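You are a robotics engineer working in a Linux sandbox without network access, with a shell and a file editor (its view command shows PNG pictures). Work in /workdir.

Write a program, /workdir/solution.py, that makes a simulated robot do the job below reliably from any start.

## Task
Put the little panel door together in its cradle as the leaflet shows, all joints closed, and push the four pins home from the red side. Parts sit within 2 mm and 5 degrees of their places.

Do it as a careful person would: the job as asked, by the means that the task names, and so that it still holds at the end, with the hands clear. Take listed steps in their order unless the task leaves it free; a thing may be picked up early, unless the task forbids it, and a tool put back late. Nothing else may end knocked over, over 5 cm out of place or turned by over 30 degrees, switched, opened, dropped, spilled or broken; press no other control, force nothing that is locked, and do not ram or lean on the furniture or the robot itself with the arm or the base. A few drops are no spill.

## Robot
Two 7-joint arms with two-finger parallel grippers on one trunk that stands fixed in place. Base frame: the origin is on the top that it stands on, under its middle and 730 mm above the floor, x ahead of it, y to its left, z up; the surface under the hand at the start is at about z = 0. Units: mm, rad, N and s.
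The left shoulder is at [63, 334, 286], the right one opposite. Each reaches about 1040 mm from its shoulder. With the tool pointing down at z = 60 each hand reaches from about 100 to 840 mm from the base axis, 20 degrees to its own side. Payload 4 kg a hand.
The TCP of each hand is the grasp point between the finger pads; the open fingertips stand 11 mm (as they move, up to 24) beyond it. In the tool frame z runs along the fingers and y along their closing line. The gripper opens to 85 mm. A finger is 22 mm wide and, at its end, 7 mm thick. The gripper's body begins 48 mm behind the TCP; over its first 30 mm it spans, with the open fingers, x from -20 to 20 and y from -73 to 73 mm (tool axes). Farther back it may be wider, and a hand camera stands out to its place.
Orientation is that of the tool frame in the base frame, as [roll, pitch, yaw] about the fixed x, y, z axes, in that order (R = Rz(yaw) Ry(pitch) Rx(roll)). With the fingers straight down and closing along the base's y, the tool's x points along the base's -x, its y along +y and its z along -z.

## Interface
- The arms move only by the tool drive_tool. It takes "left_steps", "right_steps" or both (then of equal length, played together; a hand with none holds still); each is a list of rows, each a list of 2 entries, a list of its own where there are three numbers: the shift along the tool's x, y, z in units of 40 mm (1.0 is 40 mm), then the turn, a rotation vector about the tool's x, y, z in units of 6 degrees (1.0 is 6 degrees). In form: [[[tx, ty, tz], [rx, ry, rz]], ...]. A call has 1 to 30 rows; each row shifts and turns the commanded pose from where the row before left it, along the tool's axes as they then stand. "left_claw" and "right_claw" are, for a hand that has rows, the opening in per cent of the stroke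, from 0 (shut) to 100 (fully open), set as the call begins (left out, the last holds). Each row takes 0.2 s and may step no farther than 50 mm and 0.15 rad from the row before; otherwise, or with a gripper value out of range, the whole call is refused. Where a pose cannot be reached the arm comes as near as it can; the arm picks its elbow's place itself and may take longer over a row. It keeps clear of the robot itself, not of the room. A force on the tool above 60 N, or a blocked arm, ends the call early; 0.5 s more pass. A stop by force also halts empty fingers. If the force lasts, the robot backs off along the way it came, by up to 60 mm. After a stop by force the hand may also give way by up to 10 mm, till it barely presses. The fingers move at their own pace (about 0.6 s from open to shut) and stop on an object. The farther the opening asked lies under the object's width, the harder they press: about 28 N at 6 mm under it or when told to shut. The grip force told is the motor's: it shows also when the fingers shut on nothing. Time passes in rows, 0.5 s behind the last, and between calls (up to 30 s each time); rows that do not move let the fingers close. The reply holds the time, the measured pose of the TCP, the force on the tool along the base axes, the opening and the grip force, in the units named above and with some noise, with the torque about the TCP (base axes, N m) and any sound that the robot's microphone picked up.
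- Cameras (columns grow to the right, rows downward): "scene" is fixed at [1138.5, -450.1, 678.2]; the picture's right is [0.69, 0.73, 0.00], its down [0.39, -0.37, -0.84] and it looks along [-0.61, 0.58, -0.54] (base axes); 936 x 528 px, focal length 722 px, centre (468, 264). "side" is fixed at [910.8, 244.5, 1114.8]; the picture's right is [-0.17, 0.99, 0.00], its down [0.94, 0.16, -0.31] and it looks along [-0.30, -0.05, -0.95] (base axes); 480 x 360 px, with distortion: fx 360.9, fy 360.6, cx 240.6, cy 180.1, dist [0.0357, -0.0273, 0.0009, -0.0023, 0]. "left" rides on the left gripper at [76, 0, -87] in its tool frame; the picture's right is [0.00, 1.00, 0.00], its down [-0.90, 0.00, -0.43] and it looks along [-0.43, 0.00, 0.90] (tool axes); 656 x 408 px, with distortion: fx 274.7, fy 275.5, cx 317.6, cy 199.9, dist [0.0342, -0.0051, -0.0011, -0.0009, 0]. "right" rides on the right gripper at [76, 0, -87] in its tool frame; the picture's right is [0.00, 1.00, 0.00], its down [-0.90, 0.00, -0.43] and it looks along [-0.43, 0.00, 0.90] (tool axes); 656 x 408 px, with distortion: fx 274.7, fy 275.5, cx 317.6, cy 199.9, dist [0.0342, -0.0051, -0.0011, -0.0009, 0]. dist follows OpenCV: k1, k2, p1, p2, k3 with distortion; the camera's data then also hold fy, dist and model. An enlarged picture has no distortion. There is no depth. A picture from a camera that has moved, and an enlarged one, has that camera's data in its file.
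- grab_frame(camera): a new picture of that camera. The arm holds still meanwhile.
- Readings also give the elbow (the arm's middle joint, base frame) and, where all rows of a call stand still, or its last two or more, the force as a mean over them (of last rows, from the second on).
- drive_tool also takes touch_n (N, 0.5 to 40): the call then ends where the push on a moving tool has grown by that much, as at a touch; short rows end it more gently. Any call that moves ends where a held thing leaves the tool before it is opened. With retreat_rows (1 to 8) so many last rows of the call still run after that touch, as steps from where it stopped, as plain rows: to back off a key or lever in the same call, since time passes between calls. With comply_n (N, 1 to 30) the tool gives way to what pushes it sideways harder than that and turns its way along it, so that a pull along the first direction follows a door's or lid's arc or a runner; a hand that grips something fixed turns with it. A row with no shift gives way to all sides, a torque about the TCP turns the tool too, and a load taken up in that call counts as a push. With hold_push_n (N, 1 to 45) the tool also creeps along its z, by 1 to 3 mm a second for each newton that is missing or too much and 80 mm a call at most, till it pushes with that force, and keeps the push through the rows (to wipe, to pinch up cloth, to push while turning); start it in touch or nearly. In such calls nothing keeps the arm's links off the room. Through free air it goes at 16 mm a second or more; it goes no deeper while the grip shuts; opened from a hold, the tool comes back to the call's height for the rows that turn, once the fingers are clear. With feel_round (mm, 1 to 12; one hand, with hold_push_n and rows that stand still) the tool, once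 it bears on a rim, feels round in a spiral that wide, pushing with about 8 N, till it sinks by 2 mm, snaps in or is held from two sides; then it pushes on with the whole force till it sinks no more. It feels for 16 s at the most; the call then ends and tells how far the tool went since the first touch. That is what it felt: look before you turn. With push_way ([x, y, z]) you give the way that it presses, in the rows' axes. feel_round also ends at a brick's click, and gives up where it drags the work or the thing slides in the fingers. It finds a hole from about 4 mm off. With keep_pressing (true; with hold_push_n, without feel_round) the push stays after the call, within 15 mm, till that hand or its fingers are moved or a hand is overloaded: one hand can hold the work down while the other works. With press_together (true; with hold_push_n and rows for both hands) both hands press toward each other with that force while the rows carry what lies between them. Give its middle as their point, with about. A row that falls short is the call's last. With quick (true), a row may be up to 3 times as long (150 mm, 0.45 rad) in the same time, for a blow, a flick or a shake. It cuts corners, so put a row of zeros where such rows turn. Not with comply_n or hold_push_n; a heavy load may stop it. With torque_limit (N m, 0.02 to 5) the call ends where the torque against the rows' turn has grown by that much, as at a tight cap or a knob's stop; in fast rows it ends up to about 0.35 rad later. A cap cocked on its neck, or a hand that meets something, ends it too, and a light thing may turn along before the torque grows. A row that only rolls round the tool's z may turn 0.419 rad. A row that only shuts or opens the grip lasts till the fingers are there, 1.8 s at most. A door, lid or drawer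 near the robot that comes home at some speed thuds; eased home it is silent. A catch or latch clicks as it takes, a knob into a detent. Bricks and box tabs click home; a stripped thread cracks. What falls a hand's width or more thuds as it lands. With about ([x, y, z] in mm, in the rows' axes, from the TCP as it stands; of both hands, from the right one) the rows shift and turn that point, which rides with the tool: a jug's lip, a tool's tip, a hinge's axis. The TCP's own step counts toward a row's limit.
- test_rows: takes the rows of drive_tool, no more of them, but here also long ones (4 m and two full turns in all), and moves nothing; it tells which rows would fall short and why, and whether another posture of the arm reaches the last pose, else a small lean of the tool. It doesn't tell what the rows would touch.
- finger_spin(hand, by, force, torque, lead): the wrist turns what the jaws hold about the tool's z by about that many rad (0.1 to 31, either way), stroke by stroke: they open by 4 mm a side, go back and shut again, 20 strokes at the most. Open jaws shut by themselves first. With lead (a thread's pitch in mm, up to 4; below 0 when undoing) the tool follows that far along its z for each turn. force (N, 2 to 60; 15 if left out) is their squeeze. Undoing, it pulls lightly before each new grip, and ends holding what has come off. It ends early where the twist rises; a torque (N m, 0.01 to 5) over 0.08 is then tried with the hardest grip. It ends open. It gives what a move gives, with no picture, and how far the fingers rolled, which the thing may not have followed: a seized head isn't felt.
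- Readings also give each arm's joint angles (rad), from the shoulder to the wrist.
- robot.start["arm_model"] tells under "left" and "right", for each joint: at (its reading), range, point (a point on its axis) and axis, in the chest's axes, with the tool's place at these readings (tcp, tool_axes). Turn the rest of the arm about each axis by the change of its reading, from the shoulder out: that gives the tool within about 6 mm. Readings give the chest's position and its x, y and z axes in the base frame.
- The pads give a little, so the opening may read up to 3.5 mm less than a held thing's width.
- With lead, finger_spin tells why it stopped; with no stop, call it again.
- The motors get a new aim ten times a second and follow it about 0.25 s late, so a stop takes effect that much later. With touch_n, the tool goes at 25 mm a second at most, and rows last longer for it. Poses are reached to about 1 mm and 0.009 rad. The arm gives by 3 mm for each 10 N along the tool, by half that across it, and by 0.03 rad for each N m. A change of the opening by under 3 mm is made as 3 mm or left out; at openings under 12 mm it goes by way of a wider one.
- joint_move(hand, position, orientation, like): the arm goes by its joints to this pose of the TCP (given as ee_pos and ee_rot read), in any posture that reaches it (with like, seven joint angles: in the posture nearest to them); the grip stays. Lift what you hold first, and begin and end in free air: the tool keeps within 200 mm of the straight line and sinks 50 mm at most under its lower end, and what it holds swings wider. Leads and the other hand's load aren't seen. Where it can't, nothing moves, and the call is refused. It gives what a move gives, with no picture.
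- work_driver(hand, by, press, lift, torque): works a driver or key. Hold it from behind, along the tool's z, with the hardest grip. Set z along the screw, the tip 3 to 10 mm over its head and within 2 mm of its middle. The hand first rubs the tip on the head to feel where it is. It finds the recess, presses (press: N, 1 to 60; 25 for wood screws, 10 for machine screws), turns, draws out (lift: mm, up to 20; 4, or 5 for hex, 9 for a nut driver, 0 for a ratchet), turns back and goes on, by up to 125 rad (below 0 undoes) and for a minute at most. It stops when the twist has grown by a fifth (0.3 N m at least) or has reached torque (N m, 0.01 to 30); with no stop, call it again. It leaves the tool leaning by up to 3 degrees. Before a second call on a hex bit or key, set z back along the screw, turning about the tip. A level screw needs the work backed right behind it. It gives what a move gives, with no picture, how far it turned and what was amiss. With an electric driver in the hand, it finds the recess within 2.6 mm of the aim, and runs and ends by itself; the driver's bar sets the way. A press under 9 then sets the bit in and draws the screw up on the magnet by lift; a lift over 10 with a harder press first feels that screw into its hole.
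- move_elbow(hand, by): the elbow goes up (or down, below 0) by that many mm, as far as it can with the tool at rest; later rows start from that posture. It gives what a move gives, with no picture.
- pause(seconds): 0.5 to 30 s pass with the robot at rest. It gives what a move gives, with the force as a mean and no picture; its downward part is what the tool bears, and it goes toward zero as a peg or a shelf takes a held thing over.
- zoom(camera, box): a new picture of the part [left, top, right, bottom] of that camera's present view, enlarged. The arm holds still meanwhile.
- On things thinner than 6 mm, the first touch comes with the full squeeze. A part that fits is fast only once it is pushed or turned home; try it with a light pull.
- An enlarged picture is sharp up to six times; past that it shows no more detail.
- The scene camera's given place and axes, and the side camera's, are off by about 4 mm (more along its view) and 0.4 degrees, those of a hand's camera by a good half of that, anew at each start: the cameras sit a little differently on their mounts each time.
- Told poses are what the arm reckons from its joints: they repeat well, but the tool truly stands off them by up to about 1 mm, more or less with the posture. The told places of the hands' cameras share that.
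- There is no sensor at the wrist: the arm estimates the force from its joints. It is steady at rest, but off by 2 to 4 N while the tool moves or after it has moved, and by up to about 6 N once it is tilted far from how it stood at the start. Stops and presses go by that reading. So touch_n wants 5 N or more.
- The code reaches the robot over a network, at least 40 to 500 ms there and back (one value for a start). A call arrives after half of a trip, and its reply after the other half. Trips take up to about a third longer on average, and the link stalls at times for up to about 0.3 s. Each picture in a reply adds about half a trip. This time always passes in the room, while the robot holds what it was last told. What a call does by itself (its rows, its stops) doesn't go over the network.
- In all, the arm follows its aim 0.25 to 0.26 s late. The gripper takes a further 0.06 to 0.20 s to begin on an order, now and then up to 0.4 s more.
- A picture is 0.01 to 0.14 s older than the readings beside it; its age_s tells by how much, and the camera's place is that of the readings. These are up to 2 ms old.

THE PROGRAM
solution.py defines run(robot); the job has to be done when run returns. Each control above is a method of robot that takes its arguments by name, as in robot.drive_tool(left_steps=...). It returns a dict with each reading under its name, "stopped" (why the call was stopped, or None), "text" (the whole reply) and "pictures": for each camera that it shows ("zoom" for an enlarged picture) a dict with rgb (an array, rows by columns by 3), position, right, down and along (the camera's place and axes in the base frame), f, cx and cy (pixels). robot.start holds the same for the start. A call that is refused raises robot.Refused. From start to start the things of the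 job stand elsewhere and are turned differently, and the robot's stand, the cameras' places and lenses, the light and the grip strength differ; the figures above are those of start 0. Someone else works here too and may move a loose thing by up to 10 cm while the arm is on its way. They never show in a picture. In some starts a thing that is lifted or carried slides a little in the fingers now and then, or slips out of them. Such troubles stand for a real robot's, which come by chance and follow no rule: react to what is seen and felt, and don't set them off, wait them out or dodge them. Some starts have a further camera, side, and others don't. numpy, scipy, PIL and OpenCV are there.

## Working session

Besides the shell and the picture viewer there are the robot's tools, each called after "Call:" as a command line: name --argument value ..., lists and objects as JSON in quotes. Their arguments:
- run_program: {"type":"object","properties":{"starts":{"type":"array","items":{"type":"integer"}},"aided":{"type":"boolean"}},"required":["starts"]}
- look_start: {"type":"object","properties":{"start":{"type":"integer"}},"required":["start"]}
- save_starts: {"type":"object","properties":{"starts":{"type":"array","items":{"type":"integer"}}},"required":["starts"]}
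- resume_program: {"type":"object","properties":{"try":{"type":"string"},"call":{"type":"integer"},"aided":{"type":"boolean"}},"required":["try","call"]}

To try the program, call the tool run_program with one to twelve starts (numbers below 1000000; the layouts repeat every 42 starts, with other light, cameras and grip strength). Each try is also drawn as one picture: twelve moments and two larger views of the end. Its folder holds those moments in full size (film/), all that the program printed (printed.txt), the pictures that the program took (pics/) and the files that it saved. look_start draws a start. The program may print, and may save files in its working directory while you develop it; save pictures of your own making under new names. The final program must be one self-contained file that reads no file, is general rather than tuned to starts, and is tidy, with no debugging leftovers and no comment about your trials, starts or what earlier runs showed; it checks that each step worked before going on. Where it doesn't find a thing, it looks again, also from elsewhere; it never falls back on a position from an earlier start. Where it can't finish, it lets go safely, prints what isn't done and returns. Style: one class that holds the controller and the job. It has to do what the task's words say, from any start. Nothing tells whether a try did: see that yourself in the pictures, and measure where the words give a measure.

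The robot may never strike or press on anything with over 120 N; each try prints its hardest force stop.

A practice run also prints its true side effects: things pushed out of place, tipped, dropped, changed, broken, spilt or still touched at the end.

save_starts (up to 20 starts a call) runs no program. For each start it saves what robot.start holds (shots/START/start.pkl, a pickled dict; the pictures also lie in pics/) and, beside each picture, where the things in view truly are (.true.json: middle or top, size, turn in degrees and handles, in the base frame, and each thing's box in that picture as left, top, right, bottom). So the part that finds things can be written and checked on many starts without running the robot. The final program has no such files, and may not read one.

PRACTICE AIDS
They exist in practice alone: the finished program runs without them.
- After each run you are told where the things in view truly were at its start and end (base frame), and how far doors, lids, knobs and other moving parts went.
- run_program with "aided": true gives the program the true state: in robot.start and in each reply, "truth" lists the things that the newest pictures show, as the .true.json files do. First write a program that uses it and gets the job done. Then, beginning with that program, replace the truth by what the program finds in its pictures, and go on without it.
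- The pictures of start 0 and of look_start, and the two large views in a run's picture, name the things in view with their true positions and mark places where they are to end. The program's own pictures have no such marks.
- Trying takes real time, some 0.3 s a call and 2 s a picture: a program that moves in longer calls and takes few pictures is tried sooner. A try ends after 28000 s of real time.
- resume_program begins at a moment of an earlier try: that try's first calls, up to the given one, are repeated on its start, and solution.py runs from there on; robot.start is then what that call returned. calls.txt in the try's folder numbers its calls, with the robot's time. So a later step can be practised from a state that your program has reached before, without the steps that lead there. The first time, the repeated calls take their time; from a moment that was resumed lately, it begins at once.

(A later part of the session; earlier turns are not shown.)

Call:
run_program --starts '[20,25,26,27,0,1,9,44,45,46,47,48]' --aided true

```text
start 20: the program ran to its end; ended at 1364 s after 639 calls; force stops 0; side effects: none; picture: runs/031_start20/film.png
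truly, at the start (base frame, mm): door cradle middle [581.0, 183.0, 32.0], turned 92.0 degrees; oak stile middle [550.0, -38.0, 27.0], turned 175.0 degrees; oak stile middle [544.0, -108.0, 27.0], turned 175.0 degrees; drawbore pin middle [607.0, 4.0, 26.0], turned 120.0 degrees; drawbore pin middle [462.0, -142.0, 16.0], turned 174.0 degrees; drawbore pin middle [692.0, -179.0, 16.0], turned -37.0 degrees; drawbore pin middle [561.0, -244.0, 16.0], turned 163.0 degrees; oak end rail middle [381.0, 574.0, 28.0], turned -82.0 degrees; oak centre rail middle [481.0, 394.0, 25.0], turned 161.0 degrees; oak end rail middle [426.0, 440.0, 18.0], turned -166.0 degrees; raised walnut panel middle [649.0, 528.0, 78.0], turned 98.0 degrees; raised walnut panel middle [544.0, 594.0, 78.0], turned 98.0 degrees; door leaflet middle [262.0, 165.0, 133.0], turned 89.0 degrees; stile and pin board middle [543.0, -123.0, 18.0], turned 85.0 degrees; orange featherboard middle [316.0, -410.0, 7.0], turned -179.0 degrees
truly, at the end (base frame, mm): door cradle middle [581.0, 183.0, 32.0], turned 92.0 degrees; oak stile middle [581.0, 183.0, 57.0], turned -88.0 degrees; oak stile middle [580.0, 184.0, 211.0], turned -88.0 degrees; drawbore pin middle [588.0, 301.0, 205.0], turned -89.0 degrees; drawbore pin middle [589.0, 300.0, 63.0], turned 88.0 degrees; drawbore pin middle [596.0, 67.0, 63.0], turned 93.0 degrees; drawbore pin middle [595.0, 67.0, 205.0], turned 77.0 degrees; oak end rail middle [577.0, 301.0, 134.0], turned -88.0 degrees; oak centre rail middle [581.0, 184.0, 134.0], turned -88.0 degrees; oak end rail middle [584.0, 67.0, 134.0], turned 92.0 degrees; raised walnut panel middle [579.0, 242.0, 134.0], turned 92.0 degrees; raised walnut panel middle [582.0, 125.0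, 134.0], turned 92.0 degrees; black star knob middle [415.0, -605.0, 14.0], turned -90.0 degrees; new featherboard middle [316.0, -505.0, 7.0], turned 176.0 degrees; rail and panel board middle [545.0, 554.0, 25.0], turned 98.0 degrees
The door is assembled and pinned.

start 25: the program ran to its end; ended at 1226 s after 684 calls; force stops 0; side effects: none; picture: runs/031_start25/film.png
truly, at the start (base frame, mm): door cradle middle [589.0, 199.0, 32.0], turned 180.0 degrees; oak stile middle [537.0, 0.0, 27.0], turned 177.0 degrees; oak stile middle [561.0, -111.0, 27.0], turned 176.0 degrees; drawbore pin middle [365.0, -54.0, 8.0], turned -14.0 degrees; drawbore pin middle [714.0, -247.0, 26.0], turned -29.0 degrees; drawbore pin middle [498.0, -61.0, 17.0], turned -24.0 degrees; drawbore pin middle [562.0, -322.0, 7.0], turned -172.0 degrees; oak end rail middle [623.0, 606.0, 18.0], turned -73.0 degrees; oak centre rail middle [541.0, 464.0, 18.0], turned -44.0 degrees; oak end rail middle [669.0, 523.0, 18.0], turned 178.0 degrees; raised walnut panel middle [622.0, 505.0, 78.0], turned 91.0 degrees; raised walnut panel middle [526.0, 584.0, 78.0], turned 91.0 degrees; door leaflet middle [268.0, 160.0, 133.0], turned 90.0 degrees; stile and pin board middle [560.0, -126.0, 18.0], turned 86.0 degrees; rail and panel board middle [521.0, 544.0, 25.0], turned 91.0 degrees
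truly, at the end (base frame, mm): door cradle middle [589.0, 199.0, 32.0], turned 180.0 degrees; oak stile middle [590.0, 199.0, 57.0], turned 0.0 degrees; oak stile middle [590.0, 199.0, 211.0], turned 180.0 degrees; drawbore pin middle [707.0, 210.0, 205.0], turned -178.0 degrees; drawbore pin middle [473.0, 211.0, 63.0], turned -175.0 degrees; drawbore pin middle [473.0, 211.0, 205.0], turned 4.0 degrees; drawbore pin middle [707.0, 211.0, 63.0], turned -14.0 degrees; oak end rail middle [707.0, 199.0, 134.0], turned 180.0 degrees; oak centre rail middle [590.0, 199.0, 134.0], turned 0.0 degrees; oak end rail middle [473.0, 199.0, 134.0], turned 0.0 degrees; raised walnut panel middle [649.0, 199.0, 134.0], turned 180.0 degrees; raised walnut panel middle [532.0, 199.0, 134.0], turned 180.0 degrees; black star knob middle [415.0, -605.0, 14.0], turned -90.0 degrees; new featherboard middle [316.0, -505.0, 7.0], turned 176.0 degrees; rail and panel board middle [521.0, 544.0, 25.0], turned 91.0 degrees
The door is assembled and pinned.

start 26: the program ran to its end; ended at 1089 s after 559 calls; force stops 0; side effects: none; picture: runs/031_start26/film.png
truly, at the start (base frame, mm): door cradle middle [584.0, 99.0, 32.0], turned -180.0 degrees; oak stile middle [616.0, -53.0, 27.0], turned 0.0 degrees; oak stile middle [550.0, -110.0, 27.0], turned 180.0 degrees; drawbore pin middle [538.0, -158.0, 16.0], turned 11.0 degrees; drawbore pin middle [480.0, -156.0, 16.0], turned 136.0 degrees; drawbore pin middle [658.0, -161.0, 16.0], turned -152.0 degrees; drawbore pin middle [485.0, -256.0, 26.0], turned 10.0 degrees; oak end rail middle [306.0, 431.0, 18.0], turned 71.0 degrees; oak centre rail middle [559.0, 434.0, 18.0], turned 110.0 degrees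; oak end rail middle [712.0, 418.0, 18.0], turned 3.0 degrees; raised walnut panel middle [660.0, 429.0, 78.0], turned 84.0 degrees; raised walnut panel middle [573.0, 519.0, 78.0], turned 84.0 degrees; door leaflet middle [263.0, 110.0, 133.0], turned 84.0 degrees; stile and pin board middle [550.0, -125.0, 18.0], turned 90.0 degrees; orange featherboard middle [316.0, -410.0, 7.0], turned -179.0 degrees; new featherboard middle [316.0, -505.0, 7.0], turned 176.0 degrees
truly, at the end (base frame, mm): door cradle middle [584.0, 99.0, 32.0], turned 180.0 degrees; oak stile middle [585.0, 99.0, 57.0], turned 180.0 degrees; oak stile middle [585.0, 98.0, 211.0], turned 0.0 degrees; drawbore pin middle [703.0, 109.0, 205.0], turned 179.0 degrees; drawbore pin middle [468.0, 110.0, 205.0], turned 179.0 degrees; drawbore pin middle [702.0, 110.0, 63.0], turned 179.0 degrees; drawbore pin middle [468.0, 110.0, 63.0], turned -176.0 degrees; oak end rail middle [702.0, 98.0, 134.0], turned 180.0 degrees; oak centre rail middle [585.0, 98.0, 134.0], turned 180.0 degrees; oak end rail middle [468.0, 99.0, 134.0], turned 0.0 degrees; raised walnut panel middle [644.0, 98.0, 134.0], turned 0.0 degrees; raised walnut panel middle [527.0, 99.0, 134.0], turned 180.0 degrees; black star knob middle [415.0, -605.0, 14.0], turned -90.0 degrees; new featherboard middle [316.0, -505.0, 7.0], turned 176.0 degrees
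The door is assembled and pinned.

start 27: the program ran to its end; ended at 1195 s after 628 calls; force stops 0; side effects: none; picture: runs/031_start27/film.png
truly, at the start (base frame, mm): door cradle middle [559.0, 217.0, 32.0], turned 147.0 degrees; oak stile middle [591.0, -1.0, 27.0], turned -179.0 degrees; oak stile middle [546.0, -73.0, 27.0], turned 175.0 degrees; drawbore pin middle [629.0, -129.0, 16.0], turned 48.0 degrees; drawbore pin middle [396.0, -203.0, 26.0], turned 101.0 degrees; drawbore pin middle [425.0, -114.0, 16.0], turned -67.0 degrees; drawbore pin middle [584.0, -107.0, 16.0], turned 57.0 degrees; oak end rail middle [561.0, 487.0, 18.0], turned -128.0 degrees; oak centre rail middle [708.0, 623.0, 17.0], turned 37.0 degrees; oak end rail middle [403.0, 585.0, 18.0], turned -175.0 degrees; raised walnut panel middle [659.0, 553.0, 78.0], turned 99.0 degrees; raised walnut panel middle [552.0, 618.0, 78.0], turned 99.0 degrees; stile and pin board middle [545.0, -88.0, 18.0], turned 85.0 degrees; door leaflet middle [256.0, 236.0, 133.0], turned 88.0 degrees; rail and panel board middle [554.0, 577.0, 25.0], turned 99.0 degrees; orange featherboard middle [316.0, -360.0, 7.0], turned -179.0 degrees
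truly, at the end (base frame, mm): door cradle middle [559.0, 217.0, 32.0], turned 147.0 degrees; oak stile middle [559.0, 217.0, 57.0], turned -33.0 degrees; oak stile middle [559.0, 217.0, 211.0], turned 147.0 degrees; drawbore pin middle [467.0, 291.0, 205.0], turned 149.0 degrees; drawbore pin middle [468.0, 291.0, 63.0], turned -34.0 degrees; drawbore pin middle [663.0, 162.0, 205.0], turned 148.0 degrees; drawbore pin middle [663.0, 162.0, 63.0], turned 148.0 degrees; oak end rail middle [461.0, 281.0, 134.0], turned -34.0 degrees; oak centre rail middle [559.0, 217.0, 134.0], turned -33.0 degrees; oak end rail middle [657.0, 153.0, 134.0], turned 146.0 degrees; raised walnut panel middle [510.0, 249.0, 134.0], turned 147.0 degrees; raised walnut panel middle [608.0, 185.0, 134.0], turned 147.0 degrees; black star knob middle [415.0, -555.0, 14.0], turned -90.0 degrees; rail and panel board middle [554.0, 577.0, 25.0], turned 99.0 degrees; new featherboard middle [316.0, -455.0, 7.0], turned 176.0 degrees
The door is assembled and pinned.

start 0: the program ran to its end; ended at 926 s after 490 calls; force stops 0; side effects: none; picture: runs/031_start0/film.png
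truly, at the start (base frame, mm): door cradle middle [544.0, 364.0, 32.0], turned 180.0 degrees; oak stile middle [548.0, 66.0, 27.0], turned -180.0 degrees; oak stile middle [549.0, -4.0, 27.0], turned -180.0 degrees; drawbore pin middle [404.0, -58.0, 17.0], turned -30.0 degrees; drawbore pin middle [542.0, -129.0, 16.0], turned -69.0 degrees; drawbore pin middle [661.0, -45.0, 16.0], turned 66.0 degrees; drawbore pin middle [425.0, -134.0, 16.0], turned -28.0 degrees; oak end rail middle [416.0, 605.0, 32.0], turned -55.0 degrees; oak centre rail middle [350.0, 524.0, 10.0], turned -89.0 degrees; oak end rail middle [591.0, 518.0, 18.0], turned 95.0 degrees; raised walnut panel middle [659.0, 593.0, 78.0], turned 99.0 degrees; raised walnut panel middle [553.0, 657.0, 78.0], turned 99.0 degrees; orange featherboard middle [316.0, -310.0, 7.0], turned -179.0 degrees; black star knob middle [415.0, -505.0, 14.0], turned -90.0 degrees; new featherboard middle [316.0, -405.0, 7.0], turned 176.0 degrees; door leaflet middle [257.0, 215.0, 133.0], turned 94.0 degrees
truly, at the end (base frame, mm): door cradle middle [544.0, 364.0, 32.0], turned 180.0 degrees; oak stile middle [545.0, 364.0, 57.0], turned 0.0 degrees; oak stile middle [545.0, 364.0, 211.0], turned 180.0 degrees; drawbore pin middle [428.0, 376.0, 63.0], turned 179.0 degrees; drawbore pin middle [661.0, 374.0, 63.0], turned -179.0 degrees; drawbore pin middle [662.0, 374.0, 205.0], turned 180.0 degrees; drawbore pin middle [428.0, 376.0, 205.0], turned 179.0 degrees; oak end rail middle [428.0, 364.0, 134.0], turned 0.0 degrees; oak centre rail middle [545.0, 364.0, 134.0], turned -1.0 degrees; oak end rail middle [662.0, 363.0, 134.0], turned 180.0 degrees; raised walnut panel middle [487.0, 364.0,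 134.0], turned 180.0 degrees; raised walnut panel middle [603.0, 364.0, 134.0], turned 180.0 degrees; black star knob middle [415.0, -505.0, 14.0], turned -90.0 degrees; rail and panel board middle [554.0, 617.0, 25.0], turned 99.0 degrees
The door is assembled and pinned.

start 1: the program ran to its end; ended at 912 s after 576 calls; force stops 0; side effects: none; picture: runs/031_start1/film.png
truly, at the start (base frame, mm): door cradle middle [586.0, 140.0, 32.0], turned -11.0 degrees; oak stile middle [603.0, -55.0, 27.0], turned 176.0 degrees; oak stile middle [559.0, -104.0, 27.0], turned 175.0 degrees; drawbore pin middle [723.0, -122.0, 26.0], turned -171.0 degrees; drawbore pin middle [408.0, -220.0, 16.0], turned -151.0 degrees; drawbore pin middle [564.0, -265.0, 7.0], turned -135.0 degrees; drawbore pin middle [498.0, -287.0, 8.0], turned -67.0 degrees; oak end rail middle [507.0, 366.0, 18.0], turned -11.0 degrees; oak centre rail middle [701.0, 353.0, 18.0], turned 176.0 degrees; oak end rail middle [663.0, 505.0, 21.0], turned 115.0 degrees; raised walnut panel middle [661.0, 401.0, 78.0], turned 83.0 degrees; raised walnut panel middle [576.0, 493.0, 78.0], turned 83.0 degrees; door leaflet middle [262.0, 191.0, 133.0], turned 89.0 degrees; stile and pin board middle [558.0, -119.0, 18.0], turned 85.0 degrees; rail and panel board middle [566.0, 454.0, 25.0], turned 83.0 degrees
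truly, at the end (base frame, mm): door cradle middle [532.0, 175.0, 32.0], turned -11.0 degrees; oak stile middle [532.0, 175.0, 57.0], turned -11.0 degrees; oak stile middle [532.0, 175.0, 211.0], turned -11.0 degrees; drawbore pin middle [645.0, 141.0, 63.0], turned 169.0 degrees; drawbore pin middle [415.0, 185.0, 63.0], turned -14.0 degrees; drawbore pin middle [645.0, 142.0, 205.0], turned 166.0 degrees; drawbore pin middle [416.0, 186.0, 205.0], turned -8.0 degrees; oak end rail middle [418.0, 197.0, 134.0], turned -11.0 degrees; oak centre rail middle [533.0, 175.0, 134.0], turned 169.0 degrees; oak end rail middle [648.0, 153.0, 134.0], turned 169.0 degrees; raised walnut panel middle [591.0, 163.0, 134.0], turned 169.0 degrees; raised walnut panel middle [476.0, 186.0, 134.0], turned 169.0 degrees; black star knob middle [415.0, -605.0, 14.0], turned -90.0 degrees; new featherboard middle [316.0, -505.0, 7.0], turned 176.0 degrees
The door is assembled and pinned.

start 9: the program ran to its end; ended at 861 s after 511 calls; force stops 0; side effects: none; picture: runs/031_start9/film.png
truly, at the start (base frame, mm): door cradle middle [536.0, 144.0, 32.0], turned 2.0 degrees; oak stile middle [550.0, -40.0, 27.0], turned 180.0 degrees; oak stile middle [550.0, -110.0, 27.0], turned 180.0 degrees; drawbore pin middle [385.0, -228.0, 26.0], turned 156.0 degrees; drawbore pin middle [450.0, -76.0, 16.0], turned 60.0 degrees; drawbore pin middle [414.0, -264.0, 11.0], turned -145.0 degrees; drawbore pin middle [550.0, 9.0, 26.0], turned 9.0 degrees; oak end rail middle [555.0, 555.0, 18.0], turned -53.0 degrees; oak centre rail middle [694.0, 413.0, 90.0], turned 99.0 degrees; oak end rail middle [630.0, 361.0, 18.0], turned -158.0 degrees; raised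 walnut panel middle [672.0, 402.0, 78.0], turned 97.0 degrees; raised walnut panel middle [569.0, 470.0, 78.0], turned 97.0 degrees; door leaflet middle [271.0, 215.0, 133.0], turned 90.0 degrees; stile and pin board middle [550.0, -125.0, 18.0], turned 90.0 degrees; rail and panel board middle [569.0, 430.0, 25.0], turned 97.0 degrees
truly, at the end (base frame, mm): door cradle middle [536.0, 144.0, 32.0], turned 2.0 degrees; oak stile middle [537.0, 144.0, 57.0], turned 2.0 degrees; oak stile middle [537.0, 144.0, 211.0], turned -178.0 degrees; drawbore pin middle [654.0, 137.0, 63.0], turned 17.0 degrees; drawbore pin middle [421.0, 129.0, 205.0], turned 1.0 degrees; drawbore pin middle [655.0, 138.0, 205.0], turned -180.0 degrees; drawbore pin middle [420.0, 129.0, 63.0], turned -176.0 degrees; oak end rail middle [420.0, 140.0, 134.0], turned 2.0 degrees; oak centre rail middle [537.0, 144.0, 134.0], turned 3.0 degrees; oak end rail middle [654.0, 149.0, 134.0], turned -177.0 degrees; raised walnut panel middle [595.0, 146.0, 134.0], turned -178.0 degrees; raised walnut panel middle [478.0, 142.0, 134.0], turned -178.0 degrees; black star knob middle [415.0, -605.0, 14.0], turned -90.0 degrees; new featherboard middle [316.0, -505.0, 7.0], turned 176.0 degrees
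The door is assembled and pinned.

start 44: the program ran to its end; ended at 1993 s after 857 calls; force stops 0; side effects: none; picture: runs/031_start44/film.png
truly, at the start (base frame, mm): door cradle middle [454.0, 11.0, 32.0], turned -72.0 degrees; oak stile middle [312.0, -151.0, 27.0], turned 131.0 degrees; oak stile middle [259.0, -197.0, 27.0], turned 131.0 degrees; drawbore pin middle [192.0, -221.0, 16.0], turned 40.0 degrees; drawbore pin middle [164.0, -164.0, 16.0], turned 43.0 degrees; drawbore pin middle [161.0, -290.0, 16.0], turned -141.0 degrees; drawbore pin middle [333.0, -120.0, 16.0], turned -128.0 degrees; oak end rail middle [466.0, 345.0, 10.0], turned 28.0 degrees; oak centre rail middle [767.0, 304.0, 18.0], turned 28.0 degrees; oak end rail middle [623.0, 191.0, 18.0], turned -94.0 degrees; raised walnut panel middle [708.0, 140.0, 78.0], turned 49.0 degrees; raised walnut panel middle [690.0, 263.0, 78.0], turned 49.0 degrees; door leaflet middle [236.0, 230.0, 133.0], turned 43.0 degrees; rail and panel board middle [659.0, 236.0, 25.0], turned 49.0 degrees; stile and pin board middle [247.0, -206.0, 18.0], turned 41.0 degrees
truly, at the end (base frame, mm): door cradle middle [454.0, 11.0, 32.0], turned -72.0 degrees; oak stile middle [454.0, 11.0, 57.0], turned -73.0 degrees; oak stile middle [259.0, -197.0, 27.0], turned 131.0 degrees; drawbore pin middle [192.0, -221.0, 16.0], turned 40.0 degrees; drawbore pin middle [164.0, -164.0, 16.0], turned 43.0 degrees; drawbore pin middle [161.0, -290.0, 16.0], turned -141.0 degrees; drawbore pin middle [333.0, -120.0, 16.0], turned -128.0 degrees; oak end rail middle [419.0, 123.0, 134.0], turned -73.0 degrees; oak centre rail middle [767.0, 304.0, 18.0], turned 28.0 degrees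; oak end rail middle [489.0, -100.0, 134.0], turned 107.0 degrees; raised walnut panel middle [708.0, 140.0, 78.0], turned 49.0 degrees; raised walnut panel middle [690.0, 263.0, 78.0], turned 49.0 degrees
Stopped: the centre rail does not go in. Not done: centre rail, first panel, second panel, top stile, first lower pin, second lower pin, first upper pin, second upper pin

start 45: the program ran to its end; ended at 987 s after 576 calls; force stops 0; side effects: none; picture: runs/031_start45/film.png
truly, at the start (base frame, mm): door cradle middle [510.0, 180.0, 32.0], turned 90.0 degrees; oak stile middle [536.0, -76.0, 27.0], turned -178.0 degrees; oak stile middle [539.0, -146.0, 27.0], turned -178.0 degrees; drawbore pin middle [545.0, -105.0, 16.0], turned -76.0 degrees; drawbore pin middle [613.0, -189.0, 17.0], turned 76.0 degrees; drawbore pin middle [652.0, -178.0, 16.0], turned -9.0 degrees; drawbore pin middle [466.0, -260.0, 17.0], turned 93.0 degrees; oak end rail middle [402.0, 383.0, 18.0], turned 167.0 degrees; oak centre rail middle [486.0, 605.0, 18.0], turned 29.0 degrees; oak end rail middle [369.0, 528.0, 14.0], turned -5.0 degrees; raised walnut panel middle [648.0, 441.0, 78.0], turned 91.0 degrees; raised walnut panel middle [551.0, 519.0, 78.0], turned 91.0 degrees; stile and pin board middle [539.0, -161.0, 18.0], turned 92.0 degrees; rail and panel board middle [547.0, 479.0, 25.0], turned 91.0 degrees; door leaflet middle [261.0, 194.0, 133.0], turned 91.0 degrees
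truly, at the end (base frame, mm): door cradle middle [509.0, 180.0, 32.0], turned 90.0 degrees; oak stile middle [509.0, 180.0, 57.0], turned -90.0 degrees; oak stile middle [509.0, 180.0, 211.0], turned 90.0 degrees; drawbore pin middle [521.0, 297.0, 63.0], turned 89.0 degrees; drawbore pin middle [520.0, 63.0, 63.0], turned -90.0 degrees; drawbore pin middle [520.0, 64.0, 205.0], turned -76.0 degrees; drawbore pin middle [521.0, 297.0, 205.0], turned 90.0 degrees; oak end rail middle [510.0, 297.0, 134.0], turned -90.0 degrees; oak centre rail middle [509.0, 180.0, 134.0], turned -90.0 degrees; oak end rail middle [509.0, 63.0, 134.0], turned 90.0 degrees; raised walnut panel middle [510.0, 239.0, 134.0], turned 90.0 degrees; raised walnut panel middle [509.0, 122.0, 134.0], turned 90.0 degrees; black star knob middle [415.0, -605.0, 14.0], turned -90.0 degrees; new featherboard middle [316.0, -505.0, 7.0], turned 176.0 degrees; rail and panel board middle [547.0, 479.0, 25.0], turned 91.0 degrees
The door is assembled and pinned.

start 46: the program ran to its end; ended at 1141 s after 716 calls; force stops 0; side effects: none; picture: runs/031_start46/film.png
truly, at the start (base frame, mm): door cradle middle [594.0, 182.0, 32.0], turned -110.0 degrees; oak stile middle [550.0, -40.0, 27.0], turned 180.0 degrees; oak stile middle [550.0, -110.0, 27.0], turned 180.0 degrees; drawbore pin middle [637.0, -147.0, 16.0], turned -148.0 degrees; drawbore pin middle [591.0, -11.0, 16.0], turned -79.0 degrees; drawbore pin middle [422.0, 0.0, 16.0], turned -42.0 degrees; drawbore pin middle [605.0, -294.0, 8.0], turned 61.0 degrees; oak end rail middle [496.0, 550.0, 18.0], turned 179.0 degrees; oak centre rail middle [611.0, 578.0, 18.0], turned 171.0 degrees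; oak end rail middle [405.0, 598.0, 18.0], turned 165.0 degrees; raised walnut panel middle [655.0, 455.0, 78.0], turned 92.0 degrees; raised walnut panel middle [558.0, 533.0, 78.0], turned 92.0 degrees; door leaflet middle [253.0, 267.0, 133.0], turned 89.0 degrees; stile and pin board middle [550.0, -125.0, 18.0], turned 90.0 degrees; rail and panel board middle [554.0, 493.0, 25.0], turned 92.0 degrees
truly, at the end (base frame, mm): door cradle middle [594.0, 182.0, 32.0], turned -110.0 degrees; oak stile middle [594.0, 182.0, 57.0], turned -110.0 degrees; oak stile middle [595.0, 182.0, 211.0], turned 70.0 degrees; drawbore pin middle [544.0, 76.0, 63.0], turned -110.0 degrees; drawbore pin middle [624.0, 296.0, 205.0], turned -109.0 degrees; drawbore pin middle [623.0, 296.0, 63.0], turned -110.0 degrees; drawbore pin middle [544.0, 76.0, 205.0], turned -111.0 degrees; oak end rail middle [555.0, 72.0, 134.0], turned 70.0 degrees; oak centre rail middle [595.0, 182.0, 134.0], turned -110.0 degrees; oak end rail middle [634.0, 292.0, 134.0], turned -110.0 degrees; raised walnut panel middle [574.0, 127.0, 134.0], turned -110.0 degrees; raised walnut panel middle [614.0, 237.0, 134.0], turned -110.0 degrees; black star knob middle [415.0, -605.0, 14.0], turned -90.0 degrees; new featherboard middle [316.0, -505.0, 7.0], turned 176.0 degrees; rail and panel board middle [554.0, 493.0, 25.0], turned 92.0 degrees
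The door is assembled and pinned.

start 47: the program ran to its end; ended at 2397 s after 1048 calls; force stops 0; side effects: door panel0 on the floor; picture: runs/031_start47/film.png
truly, at the start (base frame, mm): door cradle middle [460.0, 130.0, 32.0], turned 90.0 degrees; oak stile middle [469.0, -76.0, 27.0], turned -12.0 degrees; oak stile middle [500.0, -160.0, 27.0], turned 180.0 degrees; drawbore pin middle [547.0, -204.0, 16.0], turned 11.0 degrees; drawbore pin middle [384.0, -203.0, 16.0], turned -7.0 degrees; drawbore pin middle [662.0, -118.0, 26.0], turned 70.0 degrees; drawbore pin middle [487.0, -210.0, 17.0], turned -56.0 degrees; oak end rail middle [449.0, 651.0, 9.0], turned -29.0 degrees; oak centre rail middle [665.0, 402.0, 15.0], turned 180.0 degrees; oak end rail middle [354.0, 552.0, 18.0], turned -27.0 degrees; raised walnut panel middle [600.0, 395.0, 78.0], turned 90.0 degrees; raised walnut panel middle [505.0, 475.0, 78.0], turned 90.0 degrees; stile and pin board middle [500.0, -175.0, 18.0], turned 90.0 degrees; orange featherboard middle [266.0, -460.0, 7.0], turned -179.0 degrees; rail and panel board middle [500.0, 435.0, 25.0], turned 90.0 degrees; new featherboard middle [266.0, -555.0, 7.0], turned 176.0 degrees
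truly, at the end (base frame, mm): door cradle middle [460.0, 130.0, 32.0], turned 90.0 degrees; oak stile middle [460.0, 129.0, 57.0], turned 90.0 degrees; oak stile middle [500.0, -160.0, 27.0], turned 180.0 degrees; drawbore pin middle [547.0, -204.0, 16.0], turned 11.0 degrees; drawbore pin middle [384.0, -203.0, 16.0], turned -7.0 degrees; drawbore pin middle [662.0, -118.0, 26.0], turned 70.0 degrees; drawbore pin middle [487.0, -210.0, 17.0], turned -56.0 degrees; oak end rail middle [460.0, 247.0, 134.0], turned -90.0 degrees; oak centre rail middle [460.0, 129.0, 134.0], turned -90.0 degrees; oak end rail middle [460.0, 12.0, 134.0], turned 90.0 degrees; raised walnut panel middle [1309.0, 356.0, -723.0], turned 35.0 degrees; raised walnut panel middle [459.0, 69.0, 134.0], turned 90.0 degrees; black star knob middle [365.0, -655.0, 14.0], turned -90.0 degrees; rail and panel board middle [413.0, 493.0, 25.0], turned 89.0 degrees; new featherboard middle [266.0, -555.0, 7.0], turned 176.0 degrees; orange featherboard middle [266.0, -460.0, 7.0], turned -179.0 degrees
Stopped: cannot find the second panel. Not done: second panel, top stile, first lower pin, second lower pin, first upper pin, second upper pin

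start 48: the program ran to its end; ended at 1518 s after 712 calls; force stops 0; side effects: none; picture: runs/031_start48/film.png
truly, at the start (base frame, mm): door cradle middle [600.0, 197.0, 32.0], turned 2.0 degrees; oak stile middle [564.0, -3.0, 27.0], turned 174.0 degrees; oak stile middle [557.0, -73.0, 27.0], turned 174.0 degrees; drawbore pin middle [490.0, -201.0, 16.0], turned -174.0 degrees; drawbore pin middle [608.0, -192.0, 16.0], turned -97.0 degrees; drawbore pin middle [413.0, -176.0, 16.0], turned -68.0 degrees; drawbore pin middle [571.0, -132.0, 16.0], turned -103.0 degrees; oak end rail middle [596.0, 520.0, 18.0], turned 179.0 degrees; oak centre rail middle [556.0, 660.0, 91.0], turned -80.0 degrees; oak end rail middle [494.0, 646.0, 18.0], turned -164.0 degrees; raised walnut panel middle [644.0, 582.0, 78.0], turned 100.0 degrees; raised walnut panel middle [536.0, 645.0, 78.0], turned 100.0 degrees; door leaflet middle [253.0, 213.0, 133.0], turned 91.0 degrees; stile and pin board middle [555.0, -88.0, 18.0], turned 84.0 degrees; orange featherboard middle [316.0, -360.0, 7.0], turned -179.0 degrees; rail and panel board middle [539.0, 605.0, 25.0], turned 100.0 degrees
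truly, at the end (base frame, mm): door cradle middle [600.0, 197.0, 32.0], turned 2.0 degrees; oak stile middle [600.0, 197.0, 57.0], turned -177.0 degrees; oak stile middle [600.0, 197.0, 211.0], turned -177.0 degrees; drawbore pin middle [718.0, 191.0, 63.0], turned -12.0 degrees; drawbore pin middle [718.0, 191.0, 205.0], turned 168.0 degrees; drawbore pin middle [484.0, 180.0, 63.0], turned -178.0 degrees; drawbore pin middle [484.0, 181.0, 205.0], turned 2.0 degrees; oak end rail middle [717.0, 202.0, 134.0], turned -177.0 degrees; oak centre rail middle [600.0, 197.0, 134.0], turned -177.0 degrees; oak end rail middle [483.0, 192.0, 134.0], turned 3.0 degrees; raised walnut panel middle [542.0, 194.0, 134.0], turned -177.0 degrees; raised walnut panel middle [658.0, 199.0, 134.0], turned 3.0 degrees; black star knob middle [415.0, -555.0, 14.0], turned -90.0 degrees; rail and panel board middle [539.0, 605.0, 25.0], turned 100.0 degrees; new featherboard middle [316.0, -455.0, 7.0], turned 176.0 degrees
The door is assembled and pinned.
```

```bash
cd /workdir; grep -E "PLAN|FAILED|SLIPPED|RETRY|TRUTH-OFF|STOPPED|gone|door found|PRESS|DRAG|SCOOP|REFUSED|search|found|hover|closed" runs/031_start44/log.txt | awk '$1>150' | cut -c1-230 | head -70
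```

```text
153 search left [900.9 217.4 -0.4] Counter({'rail': 3})
155 search left [375.5 211.3 -0.3] Counter({'rail': 3})
161 search right [653.4 -47.9 -0.3] Counter({'rail': 3})
168 found centre rail [482.0 -32.6 90.3] 0.67 339.28 0.32
176 found end rail [623.1 186.9 22.6] 0.74 134.63 0.60
180 search right [390.7 -51.0 -0.2] Counter({'rail': 1})
186 found end rail [466.4 346.2 9.8] 0.72 83.97 0.76
194 PLAN centre rail () -1.50 424.80
194 PLAN centre rail ((right centre rail [0.2 0.1 0.0] 18.00 [-0.5 0.6 -0.7] [-0.2 0.7 -0.7])) 0.80 424.80
198 hover centre rail [4.9 -0.9 -1.1][0.5 -1.0 0.1] 0.59 161.91 -0.01
201 hover centre rail [-1.6 0.2 0.3][0.6 -0.3 0.7] 0.50 146.45 0.12
206 closed [-0.0 -0.2 -0.3][0.0 -0.1 0.3] 0.00 [0.9 0.4 -0.8]
208 FAILED centre rail
208 PLAN centre rail ((right centre rail [0.0 0.0 0.0] 18.00 [-0.4 0.8 -0.5] [-0.2 0.5 -0.9])) 0.80 446.90
211 hover centre rail [2.4 0.1 -0.2][-0.2 -0.1 -1.1] 0.67 199.92 0.26
214 hover centre rail [0.3 -0.4 -0.4][0.4 0.0 -0.1] 0.67 195.08 0.24
219 closed [0.6 0.6 1.1][0.3 0.0 0.2] 0.00 [0.4 -0.8 0.2]
221 FAILED centre rail
221 PLAN centre rail ((left centre rail [0.0 0.1 0.0] 18.00 [0.1 -0.9 -0.5] [0.1 -0.5 -0.9])) 0.80 474.20
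225 hover centre rail [-0.7 1.9 -0.3][-1.0 0.8 0.7] 0.54 217.24 -0.89
225 FAILED centre rail
225 search right [486.5 -34.6 0.0] Counter({'rail': 1})
237 search right [390.7 -51.0 -0.2] Counter({'rail': 1})
243 search left [514.5 81.7 -0.3] Counter({'rail': 1})
251 search right [529.6 -180.6 -0.2] Counter({'rail': 1})
258 search right [653.4 -47.9 -0.3] Counter({'rail': 1})
264 search left [251.8 78.6 -0.2] Counter({'rail': 1})
271 search right [266.9 -183.7 -0.1] Counter({'rail': 1})
279 search left [375.5 211.3 -0.3] Counter({'rail': 1})
287 search right [405.9 -313.3 -0.1] Counter({'rail': 1})
294 search left [638.2 214.3 -0.3] Counter({'rail': 1})
301 search left [777.2 84.7 -0.3] Counter({'rail': 1})
305 search right [128.0 -54.1 -0.1] Counter({'rail': 1})
312 search left [499.3 343.9 -0.3] Counter({'rail': 1})
319 search right [143.2 -316.4 -0.1] Counter({'rail': 1})
331 search right [282.1 -446.0 -0.1] Counter({'rail': 1})
337 search left [762.0 347.0 -0.4] Counter({'rail': 1})
344 search left [900.9 217.4 -0.4] Counter({'rail': 1})
346 search right [4.2 -186.8 -0.1] Counter({'rail': 1})
361 search left [623.0 476.6 -0.4] Counter({'rail': 1})
369 PLAN centre rail ((left second end rail [1.4 2.6 0.0] 36.00 [0.7 -0.0 -0.7] [0.7 0.2 -0.7])) 0.80 881.00
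372 hover end rail [1.2 -0.1 0.3][0.0 0.3 -0.0] 0.84 129.94 -0.49
375 hover end rail [0.5 0.2 -0.3][0.0 -0.3 0.0] 0.86 120.40 -0.62
380 closed [-0.1 -0.2 1.2][-0.4 -0.0 -0.1] 35.90 [1.9 -1.0 3.3]
381 FAILED end rail
381 PLAN centre rail ((left second end rail [0.0 0.0 4.0] 36.00 [0.7 -0.1 -0.7] [0.7 0.2 -0.7])) 0.80 903.00
381 FAILED end rail
381 PLAN centre rail ((left second end rail [0.0 0.0 8.0] 36.00 [0.7 -0.1 -0.7] [0.7 0.2 -0.7])) 0.80 903.00
381 FAILED end rail
381 PLAN centre rail ((left None [0.0 0.0 0.9] 36.00 [0.7 -0.1 -0.7] [0.5 0.5 -0.7]) (right second end rail [0.1 2.3 0.5] 36.00 [0.6 0.6 -0.5] [0.5 0.1 -0.9])) 0.80 903.00
383 REFUSED joint_move it found no way there; nothing moved
398 hover end rail [-1.1 -0.4 -0.1][-0.1 -0.2 0.2] 0.84 133.93 0.77
401 hover end rail [-0.0 0.3 -0.1][-0.1 0.0 0.0] 0.84 130.57 0.67
406 closed [-0.1 -0.4 0.7][0.2 0.1 0.1] 35.90 [-0.7 0.9 0.6]
435 PLAN centre rail ((left None [2.6 0.7 0.6] 36.00 [0.2 -0.5 -0.9] [0.3 0.4 -0.9]) (right first end rail [0.1 2.3 0.0] 36.00 [0.6 0.6 -0.5] [0.5 0.1 -0.9])) 0.80 1007.20
440 hover end rail [1.0 -0.8 -0.3][0.2 -0.0 0.0] 0.84 129.75 -0.64
443 hover end rail [0.0 0.1 -0.2][0.0 -0.1 0.0] 0.84 118.66 -0.63
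448 closed [0.3 -0.3 0.8][-0.2 -0.0 -0.1] 35.90 [0.6 -2.5 -1.2]
449 FAILED end rail
449 PLAN centre rail ((left None [0.0 0.0 1.9] 36.00 [0.2 -0.5 -0.9] [-0.3 -0.4 -0.9]) (left first end rail [0.1 3.1 0.3] 36.00 [0.6 0.6 -0.5] [-0.5 -0.1 -0.9])) 0.80 1043.70
461 hover end rail [0.4 1.4 0.0][-0.1 -0.0 -0.1] 0.78 134.50 -0.28
464 hover end rail [0.0 0.2 -0.2][0.0 -0.0 -0.0] 0.74 132.91 -0.43
469 closed [-0.1 -0.1 -0.1][-0.4 0.3 -0.2] 35.90 [1.6 -0.6 -0.7]
485 RETRY first end rail
508 search left [658.8 236.5 -0.0] Counter({'rail': 1})
519 search left [762.0 347.0 -0.4] Counter({'rail': 1})
525 search left [777.2 84.7 -0.3] Counter({'rail': 1})
529 search left [499.3 343.9 -0.3] Counter({'rail': 1})
535 search left [514.5 81.7 -0.3] Counter({'rail': 1})
542 search left [623.0 476.6 -0.4] Counter({'rail': 1})
```

```bash
cd /workdir && grep -E "PLAN|FAILED|SLIPPED|RETRY|TRUTH-OFF|STOPPED|gone|door found|PRESS|DRAG|SCOOP|REFUSED|search|found|hover|closed|scoop" runs/031_start47/log.txt | awk '$1>200' | cut -c1-210 | head -50
```

```text
203 closed [-0.0 -0.2 -0.6][0.4 0.2 0.0] 36.00 [-0.4 -0.6 -1.2]
235 search left [664.5 403.8 0.0] Counter({'rail': 1})
236 TRUTH-OFF oak centre rail [665.0 402.0 15.0] 180.00 90 284.33
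249 found centre rail [664.7 403.5 15.1] 0.83 467.17 0.76
260 PLAN centre rail () -1.50 611.40
260 DRAG centre rail [664.1 403.8 25.9] [0.0 90.0 0.0] 0.00 -9.40
266 TRUTH-OFF oak centre rail [669.0 504.0 14.0] -180.00 90 100.30
268 search left [664.1 493.8 0.0] Counter({'rail': 1})
281 found centre rail [668.3 505.4 15.5] 0.84 587.94 0.73
290 PLAN centre rail () -1.50 690.70
290 PLAN centre rail ((left centre rail [1.4 1.7 0.9] 36.00 [-0.2 0.9 -0.5] [0.5 0.0 -0.9])) 0.80 690.70
295 hover centre rail [-0.1 -0.7 -0.8][0.1 -0.3 -0.1] 0.88 124.58 0.85
298 hover centre rail [-0.1 0.2 -0.5][0.1 -0.2 -0.0] 0.90 121.33 0.83
303 closed [-0.3 -0.5 0.1][0.2 0.2 0.2] 36.00 [-1.6 -2.2 0.4]
330 PLAN first panel ((left first panel [0.0 0.0 0.0] 13.80 [0.0 -0.0 -1.0] [-0.0 -0.0 -1.0])) 0.80 773.60
334 hover panel [0.2 0.9 -0.4][0.2 -0.0 0.0] 0.75 130.81 0.87
337 hover panel [-0.3 0.6 -0.2][0.0 0.1 0.0] 0.75 139.08 0.81
343 closed [-2.5 0.7 -0.9][-0.2 -0.2 0.2] 13.90 [3.1 -2.1 0.8]
363 PLAN second panel ((left second panel [0.0 0.0 0.0] 13.80 [0.0 -0.0 -1.0] [0.0 -0.0 -1.0])) 0.80 835.30
366 hover panel [-2.3 1.0 -0.5][-0.0 0.3 0.5] 0.75 131.07 0.77
369 hover panel [-0.4 0.4 -0.5][-0.0 0.0 0.0] 0.74 138.71 0.85
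372 closed [0.5 0.2 -0.2][0.1 0.0 0.4] 13.90 [-0.3 0.2 2.1]
373 FAILED panel
373 SLIPPED panel [597.5 397.9 130.7] 10.00
378 TRUTH-OFF raised walnut panel [509.0 463.0 96.0] 93.00 12 32.18
390 search left [597.5 397.9 0.0] Counter({'panel': 1})
402 found panel [505.3 475.3 79.9] 0.43 432.92 0.50
402 PLAN second panel ((left second panel [0.0 0.0 0.0] 13.80 [0.1 -0.0 -1.0] [0.0 -0.0 -1.0])) 0.80 909.80
405 hover panel [4.5 1.2 0.2][0.2 -0.3 -1.9] 0.45 131.47 0.90
405 FAILED panel
405 search left [509.8 476.4 0.0] Counter({'panel': 1})
416 found panel [504.1 475.9 79.4] 0.39 633.99 0.60
416 PLAN second panel ((left second panel [0.0 0.0 0.0] 13.80 [0.1 -0.0 -1.0] [0.0 -0.0 -1.0])) 0.80 948.20
419 hover panel [4.8 -0.3 -0.1][-0.1 -0.8 -0.6] 0.46 130.65 0.81
422 hover panel [0.5 -1.3 -0.4][-0.3 0.1 -0.8] 0.47 138.30 0.88
427 TRUTH-OFF raised walnut panel [507.0 463.0 96.0] 92.00 12 20.65
427 closed [-0.6 0.1 0.3][-0.0 1.3 0.8] 15.60 [0.0 -0.1 2.9]
439 RETRY second panel
448 RETRY second panel
457 RETRY second panel
466 RETRY second panel
476 TRUTH-OFF oak stile [460.0 131.0 66.0] 90.00 4 7.39
476 TRUTH-OFF oak end rail [460.0 259.0 136.0] -91.00 8 10.20
476 TRUTH-OFF oak centre rail [460.0 136.0 143.0] -90.00 177 8.44
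476 TRUTH-OFF oak end rail [459.0 20.0 151.0] 89.00 4 15.84
477 TRUTH-OFF oak centre rail [459.0 136.0 143.0] -90.00 177 8.57
477 TRUTH-OFF oak end rail [459.0 20.0 150.0] 89.00 4 14.90
477 RETRY second panel
486 TRUTH-OFF oak stile [460.0 132.0 67.0] 90.00 4 8.33
486 TRUTH-OFF oak end rail [463.0 259.0 136.0] -90.00 9 10.28
```

```bash
cd /workdir && awk '$1>=363 && $1<=492' runs/031_start47/log.txt | grep -v scene | cut -c1-170 | head -70; awk '$1>486' runs/031_start47/log.txt | grep -E "PLAN|FAILED|SLIPPED|TRUTH-OFF|STOPPED|gone|door found|PRESS|DRAG|SCOOP|REFUSED|found|hover|closed|scoop" | cut -c1-150 | head -40; ls runs/031_start47/*.jpg | awk -F/ '{print $3}' | awk -F_ '$2>=363 && $2<=520' | tr '\n' ' '
```

```text
363   door [0.2 -0.2 0.3][0.0 -0.2 -0.0] (0.78 615.95) False
363   part [-0.4 -0.4 0.3][-0.0 0.3 -0.1] ((0.73 112.76) (0.73 101.23))
363 RESULT first panel 0.73 0.29 ([0.3 0.3] [0.9 0.3]) st[0,0,57]/0 ra[116,0,135]/0 ra[0,0,134]/180 ra[-117,1,133]/0 pa[-59,1,134]/0
363 CHECKPOINT first panel 835.30
363 PLAN second panel ((left second panel [0.0 0.0 0.0] 13.80 [0.0 -0.0 -1.0] [0.0 -0.0 -1.0])) 0.80 835.30
366 hover panel [-2.3 1.0 -0.5][-0.0 0.3 0.5] 0.75 131.07 0.77
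368     advance True 0.57 [-0.9 0.1 1.6] 37.20
369 hover panel [-0.4 0.4 -0.5][-0.0 0.0 0.0] 0.74 138.71 0.85
371     advance True 0.60 [-0.3 0.1 2.1] 37.20
372 closed [0.5 0.2 -0.2][0.1 0.0 0.4] 13.90 [-0.3 0.2 2.1]
373 FAILED panel
373 SLIPPED panel [597.5 397.9 130.7] 10.00
377     advance False 41.92 [1.3 0.1 0.2] 9.50
378 TRUTH-OFF raised walnut panel [509.0 463.0 96.0] 93.00 12 32.18
381   door [0.2 -0.3 0.3][-0.0 0.0 0.0] (0.73 945.91) True
381   part [0.0 0.0 0.0][0.0 0.0 0.0] ((0.00 0.00) (0.27 99.20))
381 RESULT second panel 0.43 0.00 ([-0.0 -0.0] [0.0 0.0]) st[0,0,57]/0 ra[116,0,135]/0 ra[0,0,134]/180 ra[-117,1,133]/0 pa[-59,1,134]/0
384   door [-0.2 0.8 -0.7][0.3 0.1 0.1] (0.72 938.49) False
384   part [0.0 0.0 0.0][0.0 0.0 0.0] ((0.27 97.11) (0.25 99.19))
384 RESULT second panel 0.41 0.00 ([0.0 0.0] [0.0 0.0]) st[0,0,57]/0 ra[117,0,134]/0 ra[1,0,134]/180 ra[-116,1,134]/0 pa[-58,1,134]/0
387   door [0.3 -0.5 0.4][-0.1 -0.1 -0.1] (0.70 629.30) False
387   part [0.0 0.0 0.0][0.0 0.0 0.0] ((0.27 107.42) (0.26 99.21))
387 RESULT second panel 0.39 0.00 ([0.0 0.0] [0.0 0.0]) st[0,0,57]/0 ra[117,0,134]/0 ra[1,0,134]/180 ra[-116,1,134]/0 pa[-58,1,134]/0
390   door [-0.2 0.3 -0.2][0.1 -0.0 0.0] (0.73 826.64) False
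390   part [0.0 0.0 0.0][0.0 0.0 0.0] ((0.24 87.67) (0.26 99.16))
390 RESULT second panel 0.38 0.00 ([-0.0 -0.0] [0.0 0.0]) st[0,0,57]/0 ra[117,-1,134]/0 ra[1,0,134]/180 ra[-116,1,134]/0 pa[-58,1,134]/0
390 search left [597.5 397.9 0.0] Counter({'panel': 1})
402 panel 0.43 432.92 0.50
402 panel 0.14 619.00 0.34
402 found panel [505.3 475.3 79.9] 0.43 432.92 0.50
402 CHECKPOINT second panel 909.80
402 PLAN second panel ((left second panel [0.0 0.0 0.0] 13.80 [0.1 -0.0 -1.0] [0.0 -0.0 -1.0])) 0.80 909.80
405 hover panel [4.5 1.2 0.2][0.2 -0.3 -1.9] 0.45 131.47 0.90
405 FAILED panel
405 search left [509.8 476.4 0.0] Counter({'panel': 1})
416 panel 0.39 633.99 0.60
416 panel 0.13 487.67 0.66
416 found panel [504.1 475.9 79.4] 0.39 633.99 0.60
416 CHECKPOINT second panel 948.20
416 PLAN second panel ((left second panel [0.0 0.0 0.0] 13.80 [0.1 -0.0 -1.0] [0.0 -0.0 -1.0])) 0.80 948.20
419 hover panel [4.8 -0.3 -0.1][-0.1 -0.8 -0.6] 0.46 130.65 0.81
421     advance True 0.13 [0.4 0.2 2.8] 37.20
422 hover panel [0.5 -1.3 -0.4][-0.3 0.1 -0.8] 0.47 138.30 0.88
426     advance True 0.48 [0.8 0.5 2.3] 37.20
427 TRUTH-OFF raised walnut panel [507.0 463.0 96.0] 92.00 12 20.65
427 closed [-0.6 0.1 0.3][-0.0 1.3 0.8] 15.60 [0.0 -0.1 2.9]
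432   door [0.2 -0.5 0.5][-0.0 0.0 0.1] (0.74 319.81) False
432   part [0.0 0.0 0.0][0.0 0.0 0.0] ((0.50 123.88) (0.26 145.63))
432   room 20.75
433     advance True 0.64 [-0.9 -2.1 4.0] 13.90
435   door [-0.2 0.0 0.2][-0.0 0.0 -0.1] (0.74 322.69) False
435   part [0.0 0.0 0.0][0.0 0.0 0.0] ((0.55 126.75) (0.25 136.14))
439     advance False 10.30 [-0.1 0.2 1.2] 13.90
439 RETRY second panel
442     advance True 1.00 [-0.1 -2.2 2.8] 13.90
444   door [0.1 0.4 0.0][-0.1 0.0 -0.0] (0.75 308.35) False
444   part [0.0 0.0 0.0][0.0 0.0 0.0] ((0.53 125.87) (0.26 136.04))
448     advance False 11.60 [0.9 -1.6 2.8] 13.90
448 RETRY second panel
451     advance True 1.09 [1.2 -0.2 1.9] 13.90
453   door [0.1 -0.1 0.2][-0.0 -0.0 -0.1] (0.72 321.68) False
453   part [0.0 0.0 0.0][0.0 0.0 0.0] ((0.51 128.77) (0.26 136.27))
457     advance False 11.69 [-0.1 -2.1 2.2] 13.90
457 RETRY second panel
460     advance True 1.24 [0.7 -1.8 1.8] 13.90
462   door [0.1 0.1 0.1][-0.1 -0.0 0.0] (0.74 314.82) False
462   part [0.0 0.0 0.0][0.0 0.0 0.0] ((0.51 125.00) (0.24 137.50))
466     advance False 11.91 [-0.6 -2.4 2.9] 13.90
466 RETRY second panel
469     advance True 2.12 [0.6 -1.9 4.1] 13.90
487 TRUTH-OFF oak centre rail [462.0 136.0 143.0] -90.00 176 8.38
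487 TRUTH-OFF oak end rail [461.0 20.0 152.0] 90.00 4 16.60
488 TRUTH-OFF oak end rail [464.0 259.0 136.0] -90.00 9 10.51
488 TRUTH-OFF oak centre rail [462.0 136.0 144.0] -90.00 176 9.26
490 FAILED panel
490 PLAN second panel ((left second panel [0.0 0.0 0.0] 13.80 [-0.0 0.0 -1.0] [0.0 -0.0 -1.0])) 0.80 1065.20
550 FAILED panel
550 PLAN second panel ((left second panel [0.0 0.0 4.3] 13.80 [0.0 0.1 -1.0] [-0.0 -0.1 -1.0])) 0.80 1155.50
601 TRUTH-OFF oak stile [460.0 133.0 76.0] 90.00 8 17.64
601 TRUTH-OFF oak end rail [461.0 265.0 136.0] -91.00 12 16.43
601 TRUTH-OFF oak centre rail [460.0 142.0 152.0] -90.00 173 19.57
601 TRUTH-OFF oak end rail [460.0 28.0 169.0] 90.00 8 35.98
602 TRUTH-OFF oak stile [460.0 132.0 73.0] 90.00 7 14.59
602 TRUTH-OFF oak end rail [462.0 263.0 136.0] -91.00 11 14.51
602 TRUTH-OFF oak centre rail [460.0 140.0 150.0] -90.00 174 16.82
602 TRUTH-OFF oak end rail [460.0 25.0 163.0] 90.00 6 29.30
603 TRUTH-OFF oak stile [460.0 132.0 71.0] 90.00 6 12.60
603 TRUTH-OFF oak end rail [462.0 261.0 136.0] -91.00 10 12.52
603 TRUTH-OFF oak centre rail [461.0 139.0 147.0] -90.00 174 13.75
603 TRUTH-OFF oak end rail [460.0 23.0 159.0] 90.00 6 24.86
614 TRUTH-OFF oak end rail [463.0 255.0 135.0] -90.00 5 7.00
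615 TRUTH-OFF oak end rail [463.0 265.0 136.0] -91.00 13 16.75
615 TRUTH-OFF oak centre rail [461.0 142.0 153.0] -90.00 173 20.24
615 TRUTH-OFF oak end rail [461.0 28.0 170.0] 90.00 8 36.63
616 TRUTH-OFF oak stile [460.0 133.0 73.0] 90.00 7 14.38
616 TRUTH-OFF oak end rail [463.0 263.0 136.0] -91.00 11 14.77
616 TRUTH-OFF oak centre rail [461.0 141.0 150.0] -90.00 173 17.17
616 TRUTH-OFF oak end rail [461.0 25.0 163.0] 90.00 7 29.02
617 TRUTH-OFF oak end rail [464.0 261.0 136.0] -90.00 10 13.02
617 TRUTH-OFF oak centre rail [462.0 140.0 148.0] -90.00 174 15.01
617 TRUTH-OFF oak end rail [461.0 24.0 160.0] 90.00 6 25.86
622 FAILED panel
622 PLAN second panel ((left second panel [0.0 0.0 4.1] 13.80 [0.0 -0.1 -1.0] [0.0 0.0 -1.0])) 0.80 1265.40
629 TRUTH-OFF oak centre rail [462.0 124.0 135.0] -91.00 175 7.38
630 TRUTH-OFF oak centre rail [462.0 123.0 135.0] -91.00 174 8.35
630 TRUTH-OFF oak end rail [461.0 7.0 135.0] 90.00 5 7.24
631 TRUTH-OFF oak centre rail [461.0 122.0 135.0] -91.00 174 9.19
631 TRUTH-OFF oak end rail [460.0 6.0 135.0] 90.00 5 8.18
632 TRUTH-OFF oak centre rail [460.0 120.0 136.0] -91.00 173 11.12
632 TRUTH-OFF oak end rail [459.0 5.0 136.0] 90.00 7 9.19
o_363_far.jpg o_363_own.jpg o_366_hover.jpg o_369_hover.jpg o_381_far.jpg o_381_own.jpg o_384_far.jpg o_384_own.jpg o_387_far.jpg o_387_own.jpg o_390_far.jpg o_390_own.jpg o_405_hover.jpg o_419_hover.jpg o_422_hover.jpg o_432_far.jpg o_432_own.jpg o_435_far.jpg o_435_own.jpg o_444_far.jpg o_444_own.jpg o_453_far.jpg o_453_own.jpg o_462_far.jpg o_462_own.jpg o_472_far.jpg o_472_own.jpg o_482_far.jpg o_482_own.jpg o_493_far.jpg o_493_own.jpg o_496_far.jpg o_496_own.jpg o_505_far.jpg o_505_own.jpg o_515_far.jpg o_515_own.jpg s_439_second_panel.jpg s_448_second_panel.jpg s_457_second_panel.jpg s_466_second_panel.jpg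 s_477_second_panel.jpg s_487_second_panel.jpg s_500_second_panel.jpg s_509_second_panel.jpg s_519_second_panel.jpg 
```

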